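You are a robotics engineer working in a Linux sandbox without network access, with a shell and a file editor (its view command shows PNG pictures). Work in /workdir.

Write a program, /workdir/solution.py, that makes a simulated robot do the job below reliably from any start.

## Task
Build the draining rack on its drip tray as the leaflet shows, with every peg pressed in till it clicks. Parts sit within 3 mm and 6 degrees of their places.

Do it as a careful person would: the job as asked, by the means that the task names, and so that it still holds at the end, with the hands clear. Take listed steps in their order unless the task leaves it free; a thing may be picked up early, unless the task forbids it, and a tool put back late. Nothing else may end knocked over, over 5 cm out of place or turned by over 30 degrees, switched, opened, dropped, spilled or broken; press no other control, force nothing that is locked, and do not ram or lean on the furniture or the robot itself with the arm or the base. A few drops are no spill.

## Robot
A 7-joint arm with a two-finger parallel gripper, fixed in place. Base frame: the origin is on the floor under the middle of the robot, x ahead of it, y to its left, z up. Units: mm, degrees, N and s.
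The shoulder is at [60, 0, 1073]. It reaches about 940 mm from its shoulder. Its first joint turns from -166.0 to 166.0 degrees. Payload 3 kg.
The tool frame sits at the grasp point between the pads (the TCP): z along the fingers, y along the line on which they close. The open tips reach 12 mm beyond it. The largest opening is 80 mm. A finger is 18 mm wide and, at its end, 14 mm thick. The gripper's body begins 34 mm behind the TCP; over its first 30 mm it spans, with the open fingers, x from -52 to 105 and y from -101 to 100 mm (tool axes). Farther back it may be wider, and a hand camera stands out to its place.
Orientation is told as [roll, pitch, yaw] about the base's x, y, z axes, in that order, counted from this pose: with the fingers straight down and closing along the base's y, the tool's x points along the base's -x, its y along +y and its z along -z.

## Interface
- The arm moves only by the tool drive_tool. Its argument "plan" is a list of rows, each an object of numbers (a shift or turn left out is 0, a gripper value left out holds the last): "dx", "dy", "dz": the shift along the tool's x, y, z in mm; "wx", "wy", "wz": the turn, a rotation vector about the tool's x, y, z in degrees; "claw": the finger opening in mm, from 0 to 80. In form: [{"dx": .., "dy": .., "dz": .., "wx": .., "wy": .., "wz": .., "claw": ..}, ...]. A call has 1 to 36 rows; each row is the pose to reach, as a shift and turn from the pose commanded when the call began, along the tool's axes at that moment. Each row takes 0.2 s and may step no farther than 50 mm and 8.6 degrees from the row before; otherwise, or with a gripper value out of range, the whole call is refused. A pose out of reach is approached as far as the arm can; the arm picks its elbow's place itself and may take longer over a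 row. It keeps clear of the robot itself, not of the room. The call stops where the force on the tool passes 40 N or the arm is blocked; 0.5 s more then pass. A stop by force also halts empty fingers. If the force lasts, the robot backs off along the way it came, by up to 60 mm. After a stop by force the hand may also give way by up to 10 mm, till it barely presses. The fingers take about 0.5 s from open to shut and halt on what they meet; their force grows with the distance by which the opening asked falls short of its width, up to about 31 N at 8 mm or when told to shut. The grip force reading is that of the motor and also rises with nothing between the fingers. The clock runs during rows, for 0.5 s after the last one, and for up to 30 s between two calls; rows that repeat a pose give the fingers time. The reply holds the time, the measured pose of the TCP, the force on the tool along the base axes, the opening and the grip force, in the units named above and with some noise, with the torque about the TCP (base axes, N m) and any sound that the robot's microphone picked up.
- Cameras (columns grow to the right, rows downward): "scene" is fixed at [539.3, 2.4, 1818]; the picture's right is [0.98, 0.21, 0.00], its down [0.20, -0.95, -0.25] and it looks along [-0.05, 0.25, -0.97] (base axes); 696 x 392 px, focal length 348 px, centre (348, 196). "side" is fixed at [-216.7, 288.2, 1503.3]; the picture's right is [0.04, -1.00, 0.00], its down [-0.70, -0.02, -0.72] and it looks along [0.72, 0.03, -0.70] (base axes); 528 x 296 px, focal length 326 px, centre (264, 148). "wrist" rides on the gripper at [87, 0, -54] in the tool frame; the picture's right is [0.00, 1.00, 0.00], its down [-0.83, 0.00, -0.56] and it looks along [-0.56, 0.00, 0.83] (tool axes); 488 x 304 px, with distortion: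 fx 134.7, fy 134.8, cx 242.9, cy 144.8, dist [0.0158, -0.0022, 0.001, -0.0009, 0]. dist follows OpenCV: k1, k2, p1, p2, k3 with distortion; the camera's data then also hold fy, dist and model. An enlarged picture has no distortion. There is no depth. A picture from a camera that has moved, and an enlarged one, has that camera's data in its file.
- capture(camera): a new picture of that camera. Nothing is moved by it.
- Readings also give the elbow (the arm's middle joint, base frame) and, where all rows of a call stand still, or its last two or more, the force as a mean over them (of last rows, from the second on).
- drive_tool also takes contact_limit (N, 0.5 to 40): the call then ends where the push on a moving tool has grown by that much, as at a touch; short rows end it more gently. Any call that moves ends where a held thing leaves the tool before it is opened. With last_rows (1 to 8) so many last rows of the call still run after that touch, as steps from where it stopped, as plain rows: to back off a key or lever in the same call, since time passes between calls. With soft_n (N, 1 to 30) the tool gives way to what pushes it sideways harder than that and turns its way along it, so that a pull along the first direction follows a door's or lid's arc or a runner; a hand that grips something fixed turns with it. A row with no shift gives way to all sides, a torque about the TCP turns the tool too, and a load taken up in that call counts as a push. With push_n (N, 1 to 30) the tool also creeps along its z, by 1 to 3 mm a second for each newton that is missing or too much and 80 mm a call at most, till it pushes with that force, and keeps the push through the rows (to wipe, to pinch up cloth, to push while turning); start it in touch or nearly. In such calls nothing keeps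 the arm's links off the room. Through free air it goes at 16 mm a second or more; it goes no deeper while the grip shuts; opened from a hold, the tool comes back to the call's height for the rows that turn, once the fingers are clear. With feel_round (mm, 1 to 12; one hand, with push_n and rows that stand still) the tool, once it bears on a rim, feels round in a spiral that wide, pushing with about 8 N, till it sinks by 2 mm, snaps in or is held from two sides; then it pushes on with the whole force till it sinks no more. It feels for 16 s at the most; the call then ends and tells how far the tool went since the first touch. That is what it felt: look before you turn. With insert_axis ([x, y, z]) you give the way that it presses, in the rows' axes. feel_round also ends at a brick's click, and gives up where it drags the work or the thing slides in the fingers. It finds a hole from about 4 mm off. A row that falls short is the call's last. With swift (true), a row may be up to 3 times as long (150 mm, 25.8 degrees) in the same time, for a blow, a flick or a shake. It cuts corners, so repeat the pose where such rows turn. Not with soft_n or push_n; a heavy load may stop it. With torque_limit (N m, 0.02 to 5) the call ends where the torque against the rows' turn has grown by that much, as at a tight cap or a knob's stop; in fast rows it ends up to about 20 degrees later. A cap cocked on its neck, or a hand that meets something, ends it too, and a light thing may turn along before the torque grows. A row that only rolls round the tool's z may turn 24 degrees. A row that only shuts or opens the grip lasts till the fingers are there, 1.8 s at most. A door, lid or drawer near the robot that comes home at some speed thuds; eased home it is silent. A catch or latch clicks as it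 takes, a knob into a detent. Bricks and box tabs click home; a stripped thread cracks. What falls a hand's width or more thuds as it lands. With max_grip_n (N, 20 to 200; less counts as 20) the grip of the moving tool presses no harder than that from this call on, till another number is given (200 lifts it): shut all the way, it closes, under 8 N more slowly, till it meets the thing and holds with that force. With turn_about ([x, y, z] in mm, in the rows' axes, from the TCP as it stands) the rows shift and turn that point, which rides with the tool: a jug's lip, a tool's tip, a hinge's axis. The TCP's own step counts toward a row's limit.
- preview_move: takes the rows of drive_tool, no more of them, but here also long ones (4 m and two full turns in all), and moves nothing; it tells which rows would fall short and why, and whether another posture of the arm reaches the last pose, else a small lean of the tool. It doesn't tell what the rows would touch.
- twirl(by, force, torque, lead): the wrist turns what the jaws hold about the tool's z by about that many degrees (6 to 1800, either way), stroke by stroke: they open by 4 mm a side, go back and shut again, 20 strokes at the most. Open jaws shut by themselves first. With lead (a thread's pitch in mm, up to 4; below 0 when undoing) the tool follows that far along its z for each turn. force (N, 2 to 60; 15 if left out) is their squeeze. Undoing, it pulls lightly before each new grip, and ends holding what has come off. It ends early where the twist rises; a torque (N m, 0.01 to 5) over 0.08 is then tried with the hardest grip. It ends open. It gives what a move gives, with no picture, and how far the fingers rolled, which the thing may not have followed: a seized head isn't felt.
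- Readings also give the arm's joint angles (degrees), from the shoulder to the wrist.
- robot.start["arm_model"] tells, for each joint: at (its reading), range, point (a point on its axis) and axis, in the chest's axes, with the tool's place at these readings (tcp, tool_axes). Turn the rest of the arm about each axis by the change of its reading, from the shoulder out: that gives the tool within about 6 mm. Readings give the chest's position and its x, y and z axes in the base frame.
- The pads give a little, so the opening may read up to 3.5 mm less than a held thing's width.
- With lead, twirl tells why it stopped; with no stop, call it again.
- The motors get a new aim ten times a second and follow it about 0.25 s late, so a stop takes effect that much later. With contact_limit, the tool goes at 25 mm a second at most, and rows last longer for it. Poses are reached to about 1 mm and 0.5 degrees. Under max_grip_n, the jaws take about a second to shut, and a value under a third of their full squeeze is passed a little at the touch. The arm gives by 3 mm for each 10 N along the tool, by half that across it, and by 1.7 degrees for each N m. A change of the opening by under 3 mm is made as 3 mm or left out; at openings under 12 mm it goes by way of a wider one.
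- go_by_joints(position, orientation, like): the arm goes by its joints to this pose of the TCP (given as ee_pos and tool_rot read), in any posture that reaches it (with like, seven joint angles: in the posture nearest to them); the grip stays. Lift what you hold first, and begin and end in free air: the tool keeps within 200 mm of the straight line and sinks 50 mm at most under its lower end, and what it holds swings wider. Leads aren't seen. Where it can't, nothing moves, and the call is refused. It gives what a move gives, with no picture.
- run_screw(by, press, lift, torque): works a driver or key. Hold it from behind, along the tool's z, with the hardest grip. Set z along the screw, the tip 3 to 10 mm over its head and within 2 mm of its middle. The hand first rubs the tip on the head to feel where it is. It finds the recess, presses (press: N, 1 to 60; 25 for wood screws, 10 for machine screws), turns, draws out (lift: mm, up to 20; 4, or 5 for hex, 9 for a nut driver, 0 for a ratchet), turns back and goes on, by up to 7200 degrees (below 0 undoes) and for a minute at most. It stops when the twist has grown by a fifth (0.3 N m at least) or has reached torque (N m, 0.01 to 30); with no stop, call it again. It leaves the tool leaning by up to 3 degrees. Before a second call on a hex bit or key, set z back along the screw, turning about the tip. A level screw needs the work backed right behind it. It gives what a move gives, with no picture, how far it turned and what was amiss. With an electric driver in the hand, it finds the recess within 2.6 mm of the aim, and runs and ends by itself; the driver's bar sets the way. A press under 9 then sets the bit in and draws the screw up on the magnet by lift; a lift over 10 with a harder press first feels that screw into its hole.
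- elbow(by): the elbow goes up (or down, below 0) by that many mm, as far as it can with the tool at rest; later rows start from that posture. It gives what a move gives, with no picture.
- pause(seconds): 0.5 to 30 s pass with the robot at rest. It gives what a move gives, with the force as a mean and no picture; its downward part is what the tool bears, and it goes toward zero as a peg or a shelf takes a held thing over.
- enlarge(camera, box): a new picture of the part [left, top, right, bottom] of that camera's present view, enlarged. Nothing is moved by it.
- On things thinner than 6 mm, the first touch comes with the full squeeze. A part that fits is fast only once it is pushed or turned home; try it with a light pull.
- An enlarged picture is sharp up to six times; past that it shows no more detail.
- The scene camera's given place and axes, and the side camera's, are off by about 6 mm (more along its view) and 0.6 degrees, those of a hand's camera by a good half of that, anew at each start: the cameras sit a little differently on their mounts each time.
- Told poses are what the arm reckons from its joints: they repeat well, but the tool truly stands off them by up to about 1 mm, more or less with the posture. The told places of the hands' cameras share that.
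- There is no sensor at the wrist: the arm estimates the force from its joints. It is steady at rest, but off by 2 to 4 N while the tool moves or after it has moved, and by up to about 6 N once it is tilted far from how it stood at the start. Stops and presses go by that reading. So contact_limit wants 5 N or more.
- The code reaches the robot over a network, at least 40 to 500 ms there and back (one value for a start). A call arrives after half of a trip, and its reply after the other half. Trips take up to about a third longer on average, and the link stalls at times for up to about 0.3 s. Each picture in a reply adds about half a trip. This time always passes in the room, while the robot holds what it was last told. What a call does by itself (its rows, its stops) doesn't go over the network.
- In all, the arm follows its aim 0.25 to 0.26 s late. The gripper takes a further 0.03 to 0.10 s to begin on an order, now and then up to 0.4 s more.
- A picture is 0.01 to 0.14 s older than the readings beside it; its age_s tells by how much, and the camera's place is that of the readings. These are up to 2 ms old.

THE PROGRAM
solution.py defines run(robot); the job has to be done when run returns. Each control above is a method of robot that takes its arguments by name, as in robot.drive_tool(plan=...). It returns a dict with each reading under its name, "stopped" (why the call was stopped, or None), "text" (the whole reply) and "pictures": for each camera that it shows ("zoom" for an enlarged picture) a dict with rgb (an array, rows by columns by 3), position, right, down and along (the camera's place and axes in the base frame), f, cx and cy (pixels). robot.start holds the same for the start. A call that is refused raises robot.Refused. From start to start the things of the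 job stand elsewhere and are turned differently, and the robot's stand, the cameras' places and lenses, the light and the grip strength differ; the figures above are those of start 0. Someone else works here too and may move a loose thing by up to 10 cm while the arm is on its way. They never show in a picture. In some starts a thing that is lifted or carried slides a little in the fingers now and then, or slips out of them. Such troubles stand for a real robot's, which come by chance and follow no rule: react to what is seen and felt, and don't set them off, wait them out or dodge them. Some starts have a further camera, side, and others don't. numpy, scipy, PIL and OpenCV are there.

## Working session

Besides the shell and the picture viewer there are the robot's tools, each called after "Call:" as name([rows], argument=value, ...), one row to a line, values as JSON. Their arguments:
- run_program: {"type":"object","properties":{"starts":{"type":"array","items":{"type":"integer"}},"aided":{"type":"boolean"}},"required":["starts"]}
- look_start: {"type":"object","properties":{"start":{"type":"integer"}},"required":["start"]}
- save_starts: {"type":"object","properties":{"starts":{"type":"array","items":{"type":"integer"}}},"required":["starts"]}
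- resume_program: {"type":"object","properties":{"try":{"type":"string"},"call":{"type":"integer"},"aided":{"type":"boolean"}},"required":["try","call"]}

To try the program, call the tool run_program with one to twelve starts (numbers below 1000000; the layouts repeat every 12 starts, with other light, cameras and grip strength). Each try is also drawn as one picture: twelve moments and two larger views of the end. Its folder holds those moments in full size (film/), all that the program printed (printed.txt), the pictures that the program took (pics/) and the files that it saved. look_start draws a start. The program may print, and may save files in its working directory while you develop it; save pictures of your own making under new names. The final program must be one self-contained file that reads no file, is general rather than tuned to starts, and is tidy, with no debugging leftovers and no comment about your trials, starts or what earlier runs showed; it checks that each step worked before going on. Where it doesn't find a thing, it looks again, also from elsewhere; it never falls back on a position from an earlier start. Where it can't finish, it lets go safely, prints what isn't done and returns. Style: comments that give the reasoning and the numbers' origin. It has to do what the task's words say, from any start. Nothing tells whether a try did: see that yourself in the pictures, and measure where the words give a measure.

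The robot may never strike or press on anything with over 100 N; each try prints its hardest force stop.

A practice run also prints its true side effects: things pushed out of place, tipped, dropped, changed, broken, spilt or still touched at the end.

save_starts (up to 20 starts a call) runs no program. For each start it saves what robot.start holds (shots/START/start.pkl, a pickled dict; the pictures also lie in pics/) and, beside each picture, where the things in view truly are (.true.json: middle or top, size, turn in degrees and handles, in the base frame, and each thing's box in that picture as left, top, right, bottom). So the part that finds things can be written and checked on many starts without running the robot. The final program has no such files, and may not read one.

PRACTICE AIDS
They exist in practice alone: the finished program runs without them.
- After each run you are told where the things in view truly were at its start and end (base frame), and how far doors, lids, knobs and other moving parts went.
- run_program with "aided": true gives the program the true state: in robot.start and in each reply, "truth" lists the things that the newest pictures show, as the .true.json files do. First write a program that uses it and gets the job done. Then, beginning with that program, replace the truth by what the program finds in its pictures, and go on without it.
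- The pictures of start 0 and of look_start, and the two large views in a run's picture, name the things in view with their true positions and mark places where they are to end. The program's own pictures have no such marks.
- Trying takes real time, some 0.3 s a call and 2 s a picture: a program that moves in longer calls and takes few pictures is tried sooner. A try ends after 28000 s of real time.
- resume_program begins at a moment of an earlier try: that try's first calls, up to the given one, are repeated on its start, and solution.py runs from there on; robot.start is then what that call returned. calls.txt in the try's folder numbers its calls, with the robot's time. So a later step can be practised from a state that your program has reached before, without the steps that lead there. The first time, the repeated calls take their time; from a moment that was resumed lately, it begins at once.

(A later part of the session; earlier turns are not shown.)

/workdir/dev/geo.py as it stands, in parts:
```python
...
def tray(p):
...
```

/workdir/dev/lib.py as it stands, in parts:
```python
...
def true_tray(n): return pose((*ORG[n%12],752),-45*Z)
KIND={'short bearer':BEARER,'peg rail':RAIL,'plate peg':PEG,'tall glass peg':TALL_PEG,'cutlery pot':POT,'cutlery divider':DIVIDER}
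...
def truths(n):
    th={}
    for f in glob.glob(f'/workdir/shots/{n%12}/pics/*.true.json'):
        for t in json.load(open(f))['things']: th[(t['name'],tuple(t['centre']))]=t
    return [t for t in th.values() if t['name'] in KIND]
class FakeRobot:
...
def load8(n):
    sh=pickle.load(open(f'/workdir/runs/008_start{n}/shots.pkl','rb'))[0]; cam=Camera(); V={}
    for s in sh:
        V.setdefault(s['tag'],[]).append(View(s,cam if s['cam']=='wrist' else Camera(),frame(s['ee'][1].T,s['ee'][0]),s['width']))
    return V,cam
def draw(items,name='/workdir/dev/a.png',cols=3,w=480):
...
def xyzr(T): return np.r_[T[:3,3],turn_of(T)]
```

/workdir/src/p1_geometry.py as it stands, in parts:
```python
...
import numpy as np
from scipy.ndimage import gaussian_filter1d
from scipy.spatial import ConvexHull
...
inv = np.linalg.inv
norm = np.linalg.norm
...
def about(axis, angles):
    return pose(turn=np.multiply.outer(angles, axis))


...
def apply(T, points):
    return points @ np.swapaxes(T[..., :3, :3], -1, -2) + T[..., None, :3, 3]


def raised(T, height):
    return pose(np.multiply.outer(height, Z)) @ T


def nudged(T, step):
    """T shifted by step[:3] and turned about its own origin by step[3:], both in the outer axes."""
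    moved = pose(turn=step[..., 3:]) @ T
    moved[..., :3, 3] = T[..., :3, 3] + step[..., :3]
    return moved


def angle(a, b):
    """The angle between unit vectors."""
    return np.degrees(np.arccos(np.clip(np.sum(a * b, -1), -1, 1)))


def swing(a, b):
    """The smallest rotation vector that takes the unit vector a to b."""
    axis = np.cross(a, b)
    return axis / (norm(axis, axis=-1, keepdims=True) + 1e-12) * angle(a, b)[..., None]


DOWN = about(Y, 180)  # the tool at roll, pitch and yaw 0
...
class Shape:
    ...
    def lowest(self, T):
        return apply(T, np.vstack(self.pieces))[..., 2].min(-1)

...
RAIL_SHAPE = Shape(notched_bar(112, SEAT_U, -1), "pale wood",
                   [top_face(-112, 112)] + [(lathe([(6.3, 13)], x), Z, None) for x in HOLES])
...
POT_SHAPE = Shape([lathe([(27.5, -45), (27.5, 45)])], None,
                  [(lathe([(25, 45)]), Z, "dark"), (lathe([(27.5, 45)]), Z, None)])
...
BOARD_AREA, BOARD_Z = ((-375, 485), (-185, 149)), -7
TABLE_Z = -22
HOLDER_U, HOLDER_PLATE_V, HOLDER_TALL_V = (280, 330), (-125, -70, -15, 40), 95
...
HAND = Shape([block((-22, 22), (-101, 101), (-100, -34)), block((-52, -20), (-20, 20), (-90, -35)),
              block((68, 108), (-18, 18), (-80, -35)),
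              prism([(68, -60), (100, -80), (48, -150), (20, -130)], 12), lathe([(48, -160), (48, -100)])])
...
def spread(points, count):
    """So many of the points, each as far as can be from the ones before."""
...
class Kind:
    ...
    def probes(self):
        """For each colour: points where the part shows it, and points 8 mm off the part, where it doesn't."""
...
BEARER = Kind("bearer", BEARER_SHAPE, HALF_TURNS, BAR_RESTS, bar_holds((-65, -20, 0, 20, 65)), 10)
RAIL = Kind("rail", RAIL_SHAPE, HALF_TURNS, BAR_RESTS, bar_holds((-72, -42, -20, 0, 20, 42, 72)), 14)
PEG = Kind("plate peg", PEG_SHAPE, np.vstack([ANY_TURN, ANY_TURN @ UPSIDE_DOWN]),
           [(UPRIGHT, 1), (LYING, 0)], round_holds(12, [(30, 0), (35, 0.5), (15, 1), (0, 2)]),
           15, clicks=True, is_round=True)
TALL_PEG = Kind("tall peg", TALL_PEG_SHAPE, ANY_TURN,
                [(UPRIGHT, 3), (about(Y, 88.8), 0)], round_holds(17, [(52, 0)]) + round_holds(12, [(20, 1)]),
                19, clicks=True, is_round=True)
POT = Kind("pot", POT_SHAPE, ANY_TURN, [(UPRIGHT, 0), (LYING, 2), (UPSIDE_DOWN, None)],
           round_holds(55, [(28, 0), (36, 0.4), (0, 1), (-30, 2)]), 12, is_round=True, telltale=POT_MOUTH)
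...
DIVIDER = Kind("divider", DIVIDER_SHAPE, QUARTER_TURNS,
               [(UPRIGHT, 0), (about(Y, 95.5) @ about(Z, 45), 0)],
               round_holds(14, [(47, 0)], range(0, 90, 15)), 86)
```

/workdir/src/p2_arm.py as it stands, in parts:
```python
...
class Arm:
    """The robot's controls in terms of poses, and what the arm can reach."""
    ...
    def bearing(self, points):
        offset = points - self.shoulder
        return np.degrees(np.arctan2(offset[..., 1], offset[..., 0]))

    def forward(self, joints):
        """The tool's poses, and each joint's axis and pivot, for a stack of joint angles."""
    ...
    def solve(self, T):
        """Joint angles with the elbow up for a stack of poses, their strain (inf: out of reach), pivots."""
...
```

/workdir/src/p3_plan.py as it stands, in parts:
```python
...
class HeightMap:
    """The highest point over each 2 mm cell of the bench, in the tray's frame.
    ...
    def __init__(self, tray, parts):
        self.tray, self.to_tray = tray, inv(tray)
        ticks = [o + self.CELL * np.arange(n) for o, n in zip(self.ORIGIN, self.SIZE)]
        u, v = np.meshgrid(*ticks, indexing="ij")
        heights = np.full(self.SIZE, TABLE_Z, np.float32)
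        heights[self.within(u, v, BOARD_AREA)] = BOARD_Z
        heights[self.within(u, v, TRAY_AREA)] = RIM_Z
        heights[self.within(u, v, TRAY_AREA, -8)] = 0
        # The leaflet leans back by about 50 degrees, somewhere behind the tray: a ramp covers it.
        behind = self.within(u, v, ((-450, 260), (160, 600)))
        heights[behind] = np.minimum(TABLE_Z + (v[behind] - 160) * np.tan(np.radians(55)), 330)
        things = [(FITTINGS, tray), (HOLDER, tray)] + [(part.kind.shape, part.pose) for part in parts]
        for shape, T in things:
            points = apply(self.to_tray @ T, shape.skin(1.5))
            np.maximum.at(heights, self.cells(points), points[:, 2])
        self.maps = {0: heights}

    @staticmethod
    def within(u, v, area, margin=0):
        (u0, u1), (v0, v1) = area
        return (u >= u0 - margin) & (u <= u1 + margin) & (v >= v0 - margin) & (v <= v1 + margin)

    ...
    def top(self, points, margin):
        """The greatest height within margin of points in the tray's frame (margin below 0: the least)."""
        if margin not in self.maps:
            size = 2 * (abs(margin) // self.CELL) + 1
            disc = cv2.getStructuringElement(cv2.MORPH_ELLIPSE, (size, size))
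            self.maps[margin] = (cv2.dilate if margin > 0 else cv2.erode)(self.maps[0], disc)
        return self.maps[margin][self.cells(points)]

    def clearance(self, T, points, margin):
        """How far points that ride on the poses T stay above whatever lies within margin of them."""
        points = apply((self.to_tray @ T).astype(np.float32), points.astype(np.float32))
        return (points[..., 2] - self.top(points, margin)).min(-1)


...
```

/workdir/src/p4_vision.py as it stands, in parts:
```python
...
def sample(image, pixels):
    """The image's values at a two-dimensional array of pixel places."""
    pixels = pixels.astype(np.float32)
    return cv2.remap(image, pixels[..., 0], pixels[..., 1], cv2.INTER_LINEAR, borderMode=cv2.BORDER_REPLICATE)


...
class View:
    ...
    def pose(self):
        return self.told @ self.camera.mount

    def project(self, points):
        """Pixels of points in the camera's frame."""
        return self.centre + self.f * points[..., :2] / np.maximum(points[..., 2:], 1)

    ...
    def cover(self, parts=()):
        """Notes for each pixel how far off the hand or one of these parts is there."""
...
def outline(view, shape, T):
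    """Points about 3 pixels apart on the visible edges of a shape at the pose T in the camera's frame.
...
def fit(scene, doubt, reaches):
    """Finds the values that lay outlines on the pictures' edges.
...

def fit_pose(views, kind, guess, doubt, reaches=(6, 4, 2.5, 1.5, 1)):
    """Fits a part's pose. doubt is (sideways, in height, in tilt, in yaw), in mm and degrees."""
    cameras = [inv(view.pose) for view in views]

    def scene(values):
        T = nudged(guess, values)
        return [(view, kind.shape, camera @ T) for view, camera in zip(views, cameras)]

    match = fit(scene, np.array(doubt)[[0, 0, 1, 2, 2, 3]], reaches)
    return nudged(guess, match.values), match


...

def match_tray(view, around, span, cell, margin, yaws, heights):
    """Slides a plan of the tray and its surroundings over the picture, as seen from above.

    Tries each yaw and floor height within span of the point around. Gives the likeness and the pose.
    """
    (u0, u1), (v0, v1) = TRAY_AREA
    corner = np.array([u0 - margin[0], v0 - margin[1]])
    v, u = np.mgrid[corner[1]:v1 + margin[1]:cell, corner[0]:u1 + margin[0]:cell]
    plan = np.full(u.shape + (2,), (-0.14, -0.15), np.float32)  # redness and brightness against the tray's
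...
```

View /workdir/dev/a.png

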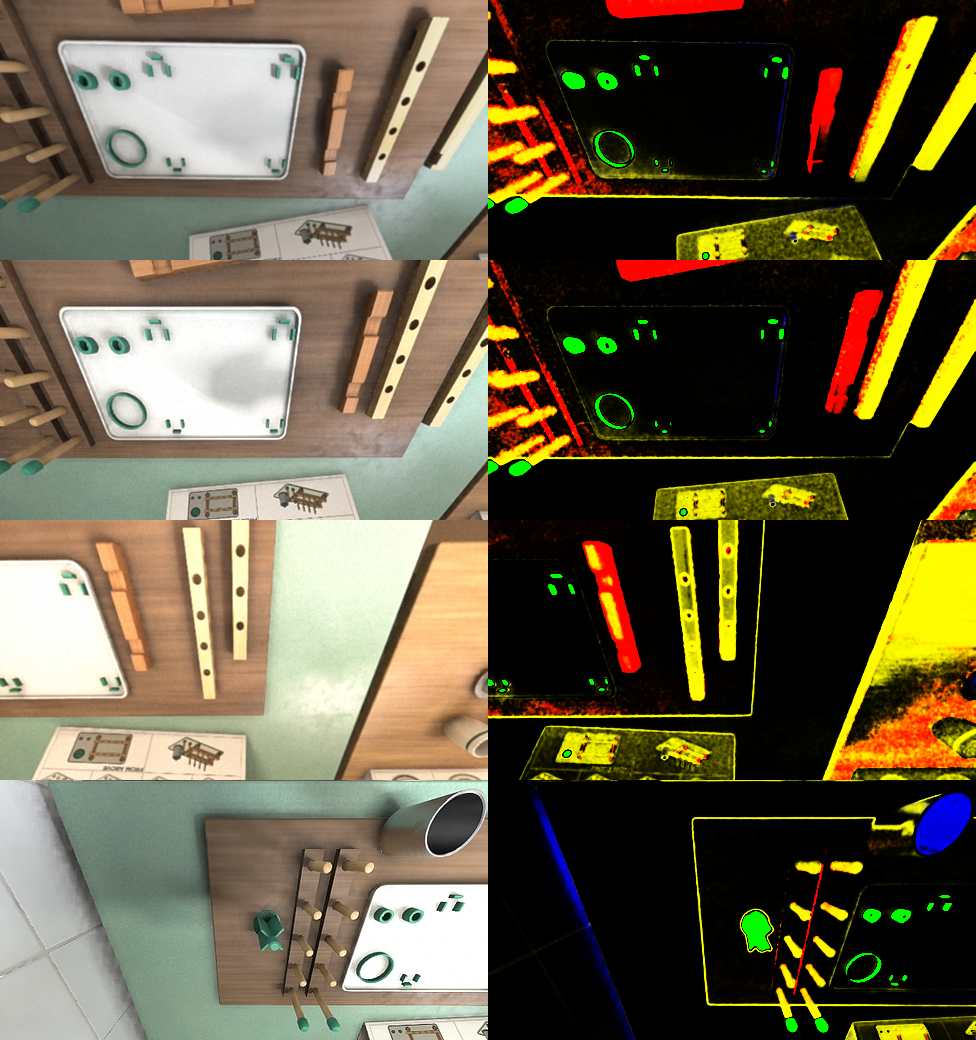

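```bash
cd /workdir/dev && python3 - <<'EOF'
s=open('../src/p4_vision.py').read()
a=s.index('def fit_pose'); b=s.index('def match_tray')
s=s[:a]+'''def freedom(T, shifts, turns):
    """Six steps for nudged(): these shifts along T's axes and these turns about them."""
    return block_diag(T[:3, :3].T * np.array(shifts)[:, None], T[:3, :3].T * np.array(turns)[:, None])


def looseness(kind, T, size):
    """Steps that each move the part's outline by about size; a long part slides more easily lengthwise."""
    half = np.vstack(kind.shape.pieces).max(0)
    radii = np.sqrt(np.sum(half ** 2) - half ** 2)
    return freedom(T, size * np.maximum(1, half / 35), np.minimum(2 * size, np.degrees(size / radii)))


def fit_pose(views, shape, guess, steps, reaches=(4, 2.5, 1.5, 1)):
    """Fits a pose that may differ from the guess by about one of each of the steps."""
    steps = steps[steps.any(1)]
    cameras = [inv(view.pose) for view in views]

    def scene(values):
        T = nudged(guess, values @ steps)
        return [(view, shape, camera @ T) for view, camera in zip(views, cameras)]

    match = fit(scene, np.ones(len(steps)), reaches)
    return nudged(guess, match.values @ steps), match


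def contrast(views, shape, T, tries, gap):
    """For poses near T: how unlike the picture is gap mm inside and outside the outline, from 0 to 1."""
    total, count = np.zeros(len(tries)), 40  # what shows only a short piece of outline counts for less
    for view in views:
        camera = inv(view.pose)
        points, normals, colours = outline(view, shape, camera @ T)
        if len(points) < 5:
            continue
        every = len(points) // 120 + 1
        points, normals, colours = points[::every], normals[::every], colours[::every]
        seen = apply(camera @ tries, points)
        pixels = view.project(seen)
        across = normals * np.clip(gap * view.f / np.median(seen[..., 2]), 1.5, 15)
        inner, outer = sample(view.rgb, pixels - across), sample(view.rgb, pixels + across)
        strength = np.tanh(norm((inner - outer) / ((inner + outer) / 2 + 25), axis=2) / 0.4)
        for colour in set(colours) - {None}:
            mine, like = colours == colour, view.like(colour)
            ending = sample(like, (pixels - across)[:, mine]) - sample(like, (pixels + across)[:, mine])
            strength[:, mine] = 0.3 * strength[:, mine] + 0.7 * ending
        total, count = total + every * strength.sum(1), count + every * len(points)
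    return total / count


def grope(views, shape, T, steps):
    """Homes in on a pose from several steps off, by ever closer random tries. Gives it with its contrast."""
    rng = np.random.default_rng(0)
    for size in (1.5, 1.2, 1, 0.8, 0.6, 0.4, 0.25):
        moves = rng.normal(0, size, (250, len(steps))) @ steps
        scores = contrast(views, shape, T, nudged(T, moves), 3.5 * size)
        T = nudged(T, moves[np.argsort(-scores)[:8]].mean(0))
    return T, contrast(views, shape, T, T[None], 1.5)[0]


def shown(views, colour, points):
    """The colour's likeness summed over the views at these points, and how many views see each one."""
    total = count = 0
    for view in views:
        cells, inside = view.cells(apply(inv(view.pose).astype(np.float32), points.astype(np.float32)))
        inside &= view.depths[cells] > 1e6  # what a known thing may account for is left out
        total, count = total + view.like(colour)[cells] * inside, count + inside
    return total, count


def evidence(views, kind, poses):
    """How much more of its colours the views show on the part than round it, for a stack of poses."""
    score = 0
    for colour, on, off in kind.probes:
        total, count = shown(views, colour, apply(poses, np.vstack([on, off])))
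        share = (total + 0.05) / (count + 0.25)  # a point that no view sees counts as 0.2
        score = score + share[:, :len(on)].mean(1) - 0.6 * share[:, len(on):].mean(1)
    return score / len(kind.probes)


def candidates(views, kind, room, near=None):
    """Poses in which the views may show such a part, each with its contrast, the likeliest first."""
    spots = np.mgrid[-620:720:6, -260:300:6, :1].reshape(3, -1).T.astype(float)
    if near is not None:
        spots = spots[norm(apply(room.tray, spots)[:, :2] - near[:2], axis=1) < 160]
    spots[:, 2] = room.top(spots, 0, keep_out=False)
    colour, on, _ = kind.probes[0]
    middle, skin = pose(-on.mean(0)), spread(kind.shape.skin(3), 60)
    found = []
    for rest, _ in kind.rests:
        turned = rest @ middle
        places = spots - kind.shape.lowest(turned) * Z
        total, seen = shown(views, colour, apply(room.tray, places))
        share = total / (seen + 0.5)
        best = np.argsort(-share)[:400]
        best = best[share[best] > 0.25]
        if not len(best):
            continue
        yaws = [0] if kind.is_round and abs(rest[2, 2]) > 0.9 else np.arange(0, 360, 7)
        poses = room.tray @ (pose(places[best, None], np.multiply.outer(yaws, Z)) @ turned).reshape(-1, 4, 4)
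        poses = raised(poses, -room.clearance(poses, skin, 0, keep_out=False))
        scores = np.concatenate([evidence(views, kind, part) for part in np.array_split(poses, len(yaws) // 8 + 1)])
        for _ in range(3):
            if scores.max() > 0.15:
                T = poses[scores.argmax()]
                scores[norm((poses - T)[:, :3, 3], axis=1) < 30] = 0
                T, score = grope(views, kind.shape, T, looseness(kind, T, 3.5))
                if -8 < room.clearance(T, skin, 0, keep_out=False) < 8:  # it neither floats nor sinks
                    found.append((T, score))
    return sorted(found, key=lambda item: -item[1])


def lookalikes(kind, T):
    """Poses that look much like T: a bar rolled onto another face, the divider with its fins turned."""
    if kind is DIVIDER:
        return T @ about(Z, (0, 30, 60))
    return T[None] if kind.is_round else T @ about(X, (0, 90, 180, 270))


def measure(views, kind, guess, room):
    """The exact pose of a loose part from close views, and how well it matches."""
    T, _ = grope(views, kind.shape, guess, looseness(kind, guess, 2.5))
    fits = [fit_pose(views, kind.shape, other, looseness(kind, other, 3), (6, 4, 2.5, 1.5, 1))
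            for other in lookalikes(kind, T)]
    T, match = max(fits, key=lambda item: item[1].merit)
    # Pictures tell tilt and height least well. If the part all but rests flat, take it that it does.
    ups = np.array([(rest @ symmetry)[2, :3] for rest, _ in kind.rests for symmetry in kind.symmetries])
    up = T[:3, :3] @ ups[np.argmax(ups @ T[2, :3])]
    if angle(up, Z) < 7:
        flat = nudged(T, np.r_[0, 0, 0, swing(up, Z)])
        gaps = room.tray[2, 3] + np.array([TABLE_Z, BOARD_Z, 0]) - kind.shape.lowest(flat)
        gap = gaps[abs(gaps).argmin()]
        if abs(gap) < 3.5:
            flat, flat_match = fit_pose(views, kind.shape, raised(flat, gap), np.diag((3.0, 3, 0.3, 0, 0, 3)))
            if flat_match.support > match.support - 0.1:
                return flat, flat_match
    return T, match


'''+s[b:]
open('../src/p4_vision.py','w').write(s)
s=open('../src/p1_geometry.py').read()
s=s.replace("from scipy.ndimage","from scipy.linalg import block_diag\nfrom scipy.ndimage")
open('../src/p1_geometry.py','w').write(s)
s=open('../src/p3_plan.py').read()
a=s.index("        # The leaflet leans"); b=s.index("        things = [")
s=s[:a]+s[b:]
s=s.replace('''        self.maps = {0: heights}
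''','''        self.solid = heights
        # The leaflet leans back by about 50 degrees, somewhere behind the tray: a ramp keeps the hand off.
        ramp = np.minimum(TABLE_Z + (v - 160) * np.tan(np.radians(55)), 330)
        behind = self.within(u, v, ((-450, 260), (160, 600)))
        self.maps = {0: np.where(behind, np.maximum(heights, ramp), heights).astype(np.float32)}
''')
s=s.replace('''    def clearance(self, T, points, margin):
''','''    def lift(self, T, points):
        """How far points that ride on the poses T stay above what is truly under them."""
        points = apply(self.to_tray @ T, points)
        return (points[..., 2] - self.solid[self.cells(points)]).min(-1)

    def clearance(self, T, points, margin):
''')
open('../src/p3_plan.py','w').write(s)
s=open('../src/p4_vision.py').read()
s=s.replace("room.top(spots, 0, keep_out=False)","room.solid[room.cells(spots)]").replace("room.clearance(poses, skin, 0, keep_out=False)","room.lift(poses, skin)").replace("room.clearance(T, skin, 0, keep_out=False)","room.lift(T, skin)")
open('../src/p4_vision.py','w').write(s)
EOF
cat > t_find.py <<'EOF'
from lib import *
cal=pickle.load(open('cal.pkl','rb')); items=[]
NAME={v.name:k for k,v in KIND.items()}
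for n in map(int,sys.argv[1:]):
    V,cam=load8(n); tray,cam.mount,cam.white=cal[n]; tr=truths(n)
    parts=[types.SimpleNamespace(kind=PEG,pose=tray@pose((u,v,33))) for v in HOLDER_PLATE_V for u in HOLDER_U]+[types.SimpleNamespace(kind=TALL_PEG,pose=tray@pose((u,95,58))) for u in HOLDER_U]
    out=[]; t0=time.time()
    for kind in (RAIL,RAIL,BEARER,BEARER,POT,DIVIDER):
        views=V['survey']; room=HeightMap(tray,parts)
        for v in views: v.cover(parts)
        C=candidates(views,kind,room)
        if not C: out.append(kind.name+' NONE'); continue
        mine=[t for t in tr if KIND[t['name']] is kind]; dist=lambda T: min(norm(t['centre']-T[:3,3]) for t in mine)
        t=min(mine,key=lambda t:norm(t['centre']-C[0][0][:3,3]))
        close=V[NAME[kind.name]]
        close=min([close[:2],close[-2:]],key=lambda vv:norm((vv[0].tool+vv[1].tool)[:2,3]/2-t['centre'][:2]))
        for v in close: v.cover(parts)
        T,m=measure(close,kind,C[0][0],room); e=norm(T[:3,3]-t['centre']); tilt=angle(T[:3,2],Z); c=contrast(close,kind.shape,T,T[None],1.5)[0]
        bad=e>2.8 or abs(tilt-t['tilt'])>3
        out.append('%s %.2f/%.2f e%.0f>%.1f t%.0f s%.2f c%.2f%s'%(kind.name[:3],C[0][1],max([s for T_,s in C if dist(T_)>25]+[0]),dist(C[0][0]),e,tilt,m.support,c,' BAD' if bad else ''))
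        if m.support<.7 or bad: items.append((close[0],[(kind.shape,T)],n))
        parts.append(types.SimpleNamespace(kind=kind,pose=T))
    print(n,'%.0fs'%(time.time()-t0),' | '.join(out),flush=True)
if items: draw(items[:8],f'/workdir/dev/f{sys.argv[1]}.png',cols=4,w=360)
EOF
export OMP_NUM_THREADS=1 OPENBLAS_NUM_THREADS=1; (python3 t_find.py 0 1 2 3 4 5 > o1.txt 2>&1 &  python3 t_find.py 6 7 8 9 10 11 > o2.txt 2>&1; wait); cat o1.txt o2.txt
```

```text
0 14s rai 0.80/0.23 e2>0.4 t0 s0.89 c0.87 | rai 0.65/0.56 e4>0.9 t13 s0.68 c0.41 BAD | bea 0.65/0.44 e2>1.0 t0 s0.88 c0.72 | bea 0.63/0.24 e2>1.0 t0 s0.86 c0.72 | pot 0.59/0.42 e5>1.3 t0 s0.87 c0.80 | div 0.66/0.30 e1>0.7 t0 s0.84 c0.86
1 13s rai 0.81/0.30 e2>0.6 t0 s0.96 c0.84 | rai 0.73/0.61 e3>1.4 t0 s0.94 c0.76 | bea 0.70/0.21 e1>0.9 t0 s0.81 c0.75 | bea 0.69/0.27 e3>0.7 t0 s0.81 c0.71 | pot 0.68/0.19 e3>1.2 t0 s0.96 c0.67 | div 0.62/0.25 e2>0.8 t0 s0.84 c0.87
2 12s rai 0.79/0.57 e3>2.0 t0 s0.95 c0.87 | rai 0.73/0.69 e3>1.9 t0 s0.93 c0.77 | bea 0.71/0.26 e3>1.9 t0 s0.82 c0.73 | bea 0.69/0.00 e3>1.7 t0 s0.84 c0.77 | pot 0.62/0.29 e5>1.3 t0 s0.86 c0.63 | div 0.70/0.28 e3>2.0 t1 s0.96 c0.84
3 13s rai 0.79/0.00 e1>0.6 t0 s0.99 c0.88 | rai 0.69/0.00 e2>1.1 t0 s0.95 c0.88 | bea 0.73/0.20 e2>1.2 t0 s0.86 c0.72 | bea 0.73/0.43 e2>1.1 t0 s0.90 c0.73 | pot 0.63/0.46 e8>1.1 t0 s0.94 c0.79 | div 0.60/0.26 e2>0.7 t0 s0.90 c0.87
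4 13s rai 0.81/0.69 e3>1.3 t0 s0.93 c0.88 | rai 0.80/0.00 e3>1.0 t0 s0.85 c0.87 | bea 0.68/0.17 e1>0.3 t0 s0.78 c0.73 | bea 0.56/0.28 e1>1.2 t0 s0.78 c0.69 | pot 0.64/0.25 e6>1.8 t0 s0.82 c0.64 | div 0.58/0.23 e1>1.4 t0 s0.76 c0.83
5 12s rai 0.82/0.25 e2>1.0 t0 s0.95 c0.82 | rai 0.73/0.25 e7>0.8 t0 s0.92 c0.61 | bea 0.74/0.45 e2>1.1 t0 s0.83 c0.78 | bea 0.62/0.48 e2>1.0 t0 s0.88 c0.70 | pot 0.63/0.28 e4>1.5 t0 s0.86 c0.64 | div 0.65/0.42 e4>2.1 t95 s0.89 c0.82
6 11s rai 0.79/0.71 e3>0.9 t0 s0.90 c0.84 | rai 0.75/0.73 e4>1.8 t0 s0.84 c0.76 | bea 0.69/0.18 e3>1.3 t0 s0.76 c0.76 | bea 0.26/0.26 e373>375.4 t92 s0.00 c0.00 BAD | pot 0.61/0.30 e6>2.5 t0 s0.80 c0.66 | div 0.56/0.28 e2>1.9 t0 s0.87 c0.85
7 11s rai 0.79/0.19 e2>0.5 t0 s0.95 c0.86 | rai 0.64/0.19 e3>1.3 t17 s0.98 c0.72 | bea 0.69/0.50 e3>0.9 t0 s0.72 c0.74 | bea 0.43/0.43 e321>319.4 t4 s0.00 c0.00 BAD | pot 0.63/0.32 e6>1.6 t0 s0.87 c0.67 | div 0.43/0.35 e6>1.2 t0 s0.85 c0.86
8 12s rai 0.81/0.00 e3>1.1 t0 s0.92 c0.88 | rai 0.64/0.35 e3>1.1 t0 s0.98 c0.75 | bea 0.64/0.23 e2>1.5 t0 s0.84 c0.72 | bea 0.43/0.36 e21>1.1 t0 s0.86 c0.69 | pot 0.60/0.21 e6>1.6 t0 s0.83 c0.68 | div 0.55/0.22 e3>1.2 t0 s0.86 c0.86
9 12s rai 0.84/0.36 e3>1.5 t0 s0.89 c0.88 | rai 0.83/0.36 e2>1.4 t0 s0.97 c0.89 | bea 0.58/0.28 e2>0.9 t0 s0.80 c0.60 | bea 0.28/0.28 e479>480.3 t11 s0.00 c0.00 BAD | pot 0.63/0.26 e4>1.0 t0 s0.87 c0.63 | div 0.56/0.22 e3>1.6 t0 s0.87 c0.87
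10 13s rai 0.84/0.28 e2>1.2 t0 s0.94 c0.91 | rai 0.83/0.69 e3>1.1 t0 s0.90 c0.87 | bea 0.72/0.14 e2>1.1 t0 s0.88 c0.75 | bea 0.72/0.52 e2>0.8 t0 s0.89 c0.73 | pot 0.62/0.29 e5>1.2 t0 s0.89 c0.72 | div 0.36/0.32 e7>2.0 t1 s0.90 c0.86
11 13s rai 0.82/0.26 e2>0.6 t0 s0.94 c0.85 | rai 0.72/0.32 e1>0.4 t12 s0.95 c0.77 | bea 0.67/0.48 e2>0.7 t0 s0.88 c0.75 | bea 0.67/0.48 e3>0.4 t0 s0.86 c0.71 | pot 0.40/0.40 e35>24.6 t68 s0.53 c0.28 BAD | div 0.62/0.28 e1>0.7 t0 s0.91 c0.86
```

```bash
cd /workdir/dev && cat > t1.py <<'EOF'
from lib import *
cal=pickle.load(open('cal.pkl','rb')); items=[]
n=0; V,cam=load8(n); tray,cam.mount,cam.white=cal[n]; room=HeightMap(tray,[])
t=[t for t in truths(0) if t['tilt']][0]; close=V['peg rail'][2:]
for v in close: v.cover([])
for r in (0,90,180,270):
    T0=pose(t['centre'],45*Z)@about(X,r); T,m=fit_pose(close,RAIL_SHAPE,T0,looseness(RAIL,T0,3),(6,4,2.5,1.5,1)); print(r,xyzr(inv(T0)@T),m.support,m.merit)
    if r in(90,270): items+=[(v,[(RAIL_SHAPE,T)],r) for v in close]
n=11; V,cam=load8(n); tray,cam.mount,cam.white=cal[n]
items+=[(v,[(POT_SHAPE,pose((702,-122,790)))]) for v in V['survey'][2:]]
draw(items,cols=2,w=640)
EOF
python3 t1.py
```

```text
0 [-0.4   3.86 -3.38  2.42  0.36 -0.29] 0.7294753789901733 361.7639661312103
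90 [-0.51 -0.04 -0.51  1.63 -0.25 -0.46] 0.7261242270469666 225.67796511650084
180 [-0.5  -4.17  3.13  4.7  -0.29  0.29] 0.7809133529663086 219.78700466156005
270 [-0.45  0.13  0.44  1.47  0.28  0.4 ] 0.932073175907135 232.515977871418
```

View /workdir/dev/a.png

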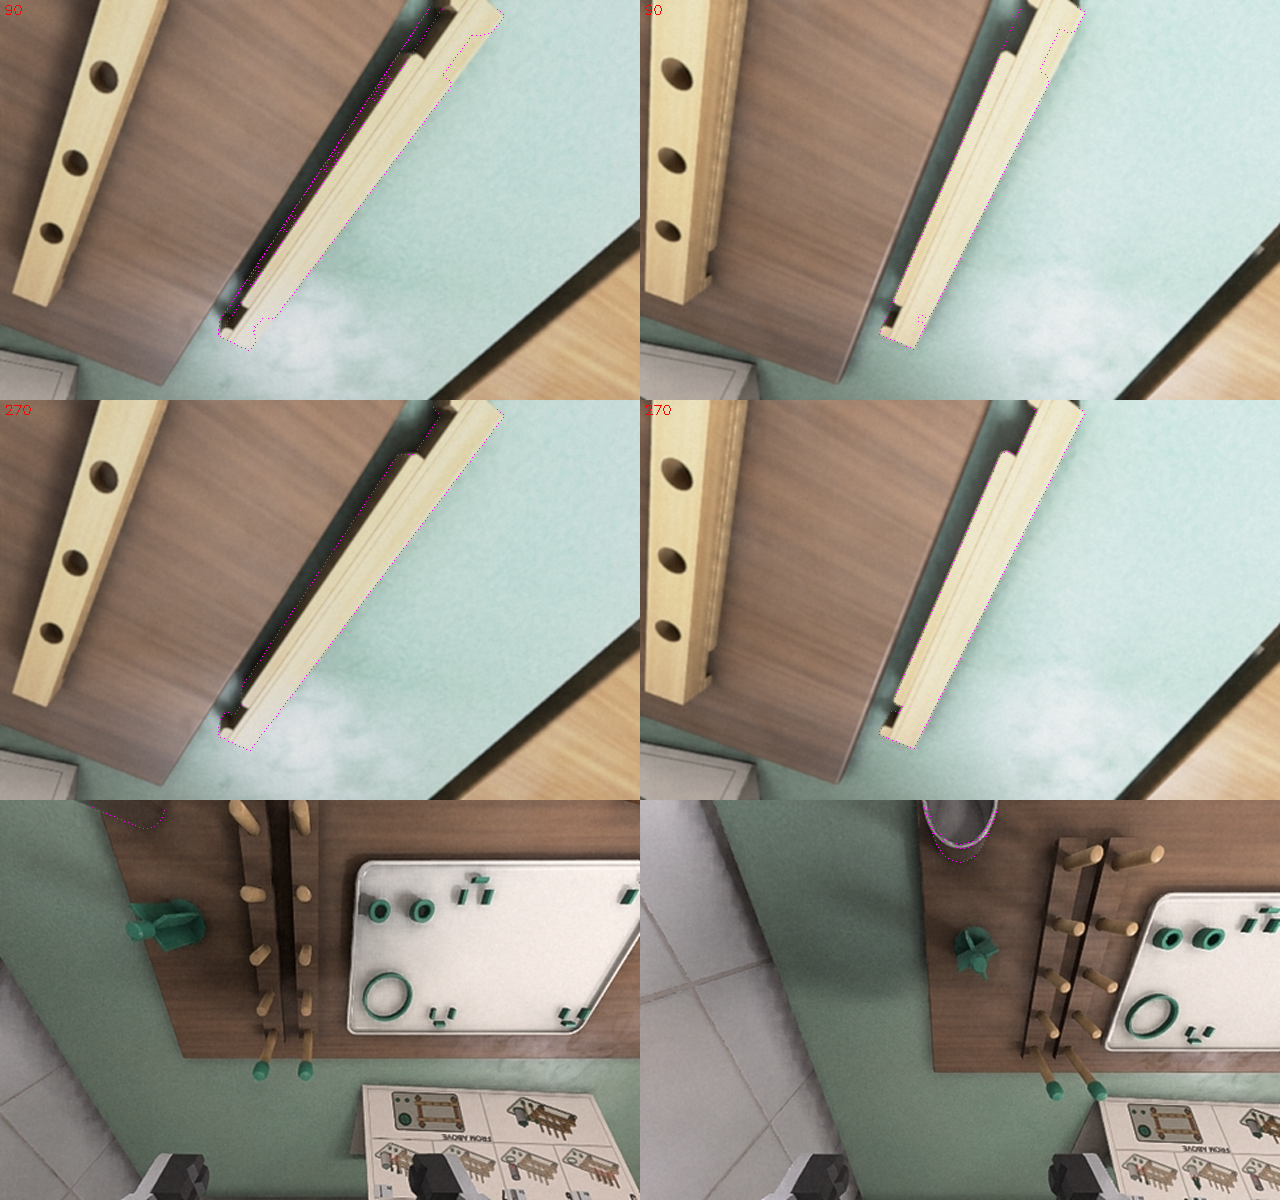

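```bash
cd /workdir/dev && cat > t2.py <<'EOF'
from lib import *
for n,c in ((2,(938,231)),(4,(947,103)),(9,(932,62))):
  arm=Arm(FakeRobot(n)); tray=true_tray(n)
  parts=[types.SimpleNamespace(kind=TALL_PEG,pose=tray@pose((u,95,58))) for u in HOLDER_U]
  room=HeightMap(tray,parts); b=arm.bearing(np.array([*c,0]))
  for short,z in ((0,36),(7,36)):
    print(n,'short',short,'z',z)
    for lean in (30,40,45,50,60):
        T=np.array([pose((*c,790),(b+az)*Z)@pose((-short,0,z))@about(Y,-lean)@DOWN for az in (-5,0,5,10,15,20)])
        q,st,pv=arm.solve(T); d=norm(pv[:,4]-arm.shoulder,axis=1); err=norm((arm.forward(q)[0]-T)[:,:3,3],axis=1)
        if n==2 or lean in(30,40): print('  ',lean,' '.join('q4=%2.0f e%.0f cl%4.0f|'%(a,e,cl) for a,e,cl in zip(q[:,3],err,room.clearance(T,HAND.skin(12),6))),q[3].round())
EOF
python3 t2.py
```

```text
2 short 0 z 36
   30 q4=23 e18 cl  57| q4=22 e18 cl  27| q4=23 e18 cl  17| q4=23 e18 cl  13| q4=21 e20 cl  57| q4=20 e23 cl  57| [ 14.  86.   1.  23.   6.  41. -15.]
   40 q4=27 e3 cl   6| q4=27 e2 cl  -3| q4=27 e3 cl  -9| q4=24 e4 cl  -4| q4=22 e6 cl  38| q4=33 e8 cl  38| [ 14.  88.   2.  24.  12.  29. -20.]
   45 q4=34 e0 cl  -2| q4=34 e0 cl  -9| q4=34 e0 cl -17| q4=31 e0 cl -11| q4=26 e1 cl  29| q4=26 e2 cl  29| [ 14.  86.   2.  31.  17.  20. -25.]
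   50 q4=38 e0 cl -10| q4=38 e0 cl -20| q4=38 e0 cl -23| q4=36 e0 cl -24| q4=33 e0 cl  21| q4=28 e0 cl  21| [ 14.  84.   6.  36.  21.  12. -32.]
   60 q4=33 e0 cl -29| q4=31 e0 cl -35| q4=33 e0 cl -37| q4=34 e0 cl -33| q4=29 e0 cl   5| q4=29 e0 cl   5| [  9.  89.  24.  34.  17.   0. -46.]
2 short 7 z 36
   30 q4=32 e11 cl  28| q4=32 e11 cl  15| q4=32 e11 cl   1| q4=31 e12 cl   5| q4=44 e20 cl  57| q4=16 e18 cl  57| [ 14.  82.   1.  31.   7.  38. -16.]
   40 q4=39 e0 cl   3| q4=39 e0 cl -12| q4=39 e0 cl -17| q4=37 e0 cl -13| q4=34 e0 cl  38| q4=26 e1 cl  38| [ 14.  81.   1.  37.  15.  23. -22.]
   45 q4=44 e0 cl  -9| q4=44 e0 cl -17| q4=44 e0 cl -25| q4=42 e0 cl -19| q4=40 e0 cl  29| q4=37 e0 cl  29| [ 14.  79.   3.  42.  21.  15. -29.]
   50 q4=46 e0 cl -17| q4=46 e0 cl -23| q4=46 e0 cl -30| q4=44 e0 cl -23| q4=42 e0 cl  21| q4=40 e0 cl  21| [ 13.  80.   8.  44.  24.   8. -37.]
   60 q4=44 e0 cl -33| q4=43 e0 cl -40| q4=44 e0 cl -40| q4=44 e0 cl -40| q4=37 e0 cl   5| q4=37 e0 cl   5| [  5.  85.  29.  44.  14.  -4. -47.]
4 short 0 z 36
   30 q4=27 e3 cl  17| q4=27 e2 cl   4| q4=27 e3 cl  15| q4=24 e4 cl  57| q4=32 e6 cl  57| q4=34 e8 cl  57| [  6.  86.   1.  24.   7.  41. -15.]
   40 q4=47 e0 cl  -4| q4=48 e0 cl -15| q4=47 e0 cl -15| q4=46 e0 cl  38| q4=44 e0 cl  38| q4=42 e0 cl  38| [  6.  76.   2.  46.  17.  19. -24.]
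4 short 7 z 36
   30 q4=39 e0 cl   5| q4=39 e0 cl  -6| q4=39 e0 cl  -6| q4=37 e0 cl  57| q4=33 e0 cl  57| q4=27 e1 cl  57| [  6.  79.   1.  37.   8.  35. -16.]
   40 q4=53 e0 cl -13| q4=53 e0 cl -23| q4=53 e0 cl -23| q4=51 e0 cl  38| q4=50 e0 cl  38| q4=48 e0 cl  38| [  6.  73.   2.  51.  18.  17. -26.]
9 short 0 z 36
   30 q4=51 e0 cl  57| q4=51 e0 cl  57| q4=51 e0 cl  57| q4=50 e0 cl  57| q4=49 e0 cl  57| q4=47 e0 cl  57| [  3.  72.   1.  50.  10.  29. -18.]
   40 q4=60 e0 cl  38| q4=60 e0 cl  38| q4=60 e0 cl  38| q4=59 e0 cl  38| q4=57 e0 cl  38| q4=56 e0 cl  38| [  4.  69.   2.  59.  21.  13. -29.]
9 short 7 z 36
   30 q4=56 e0 cl  57| q4=56 e0 cl  57| q4=56 e0 cl  57| q4=55 e0 cl  57| q4=54 e0 cl  57| q4=52 e0 cl  57| [  3.  69.   1.  55.  10.  27. -19.]
   40 q4=63 e0 cl  38| q4=64 e0 cl  38| q4=63 e0 cl  38| q4=62 e0 cl  38| q4=61 e0 cl  38| q4=59 e0 cl  38| [  3.  67.   3.  62.  22.  12. -31.]
```

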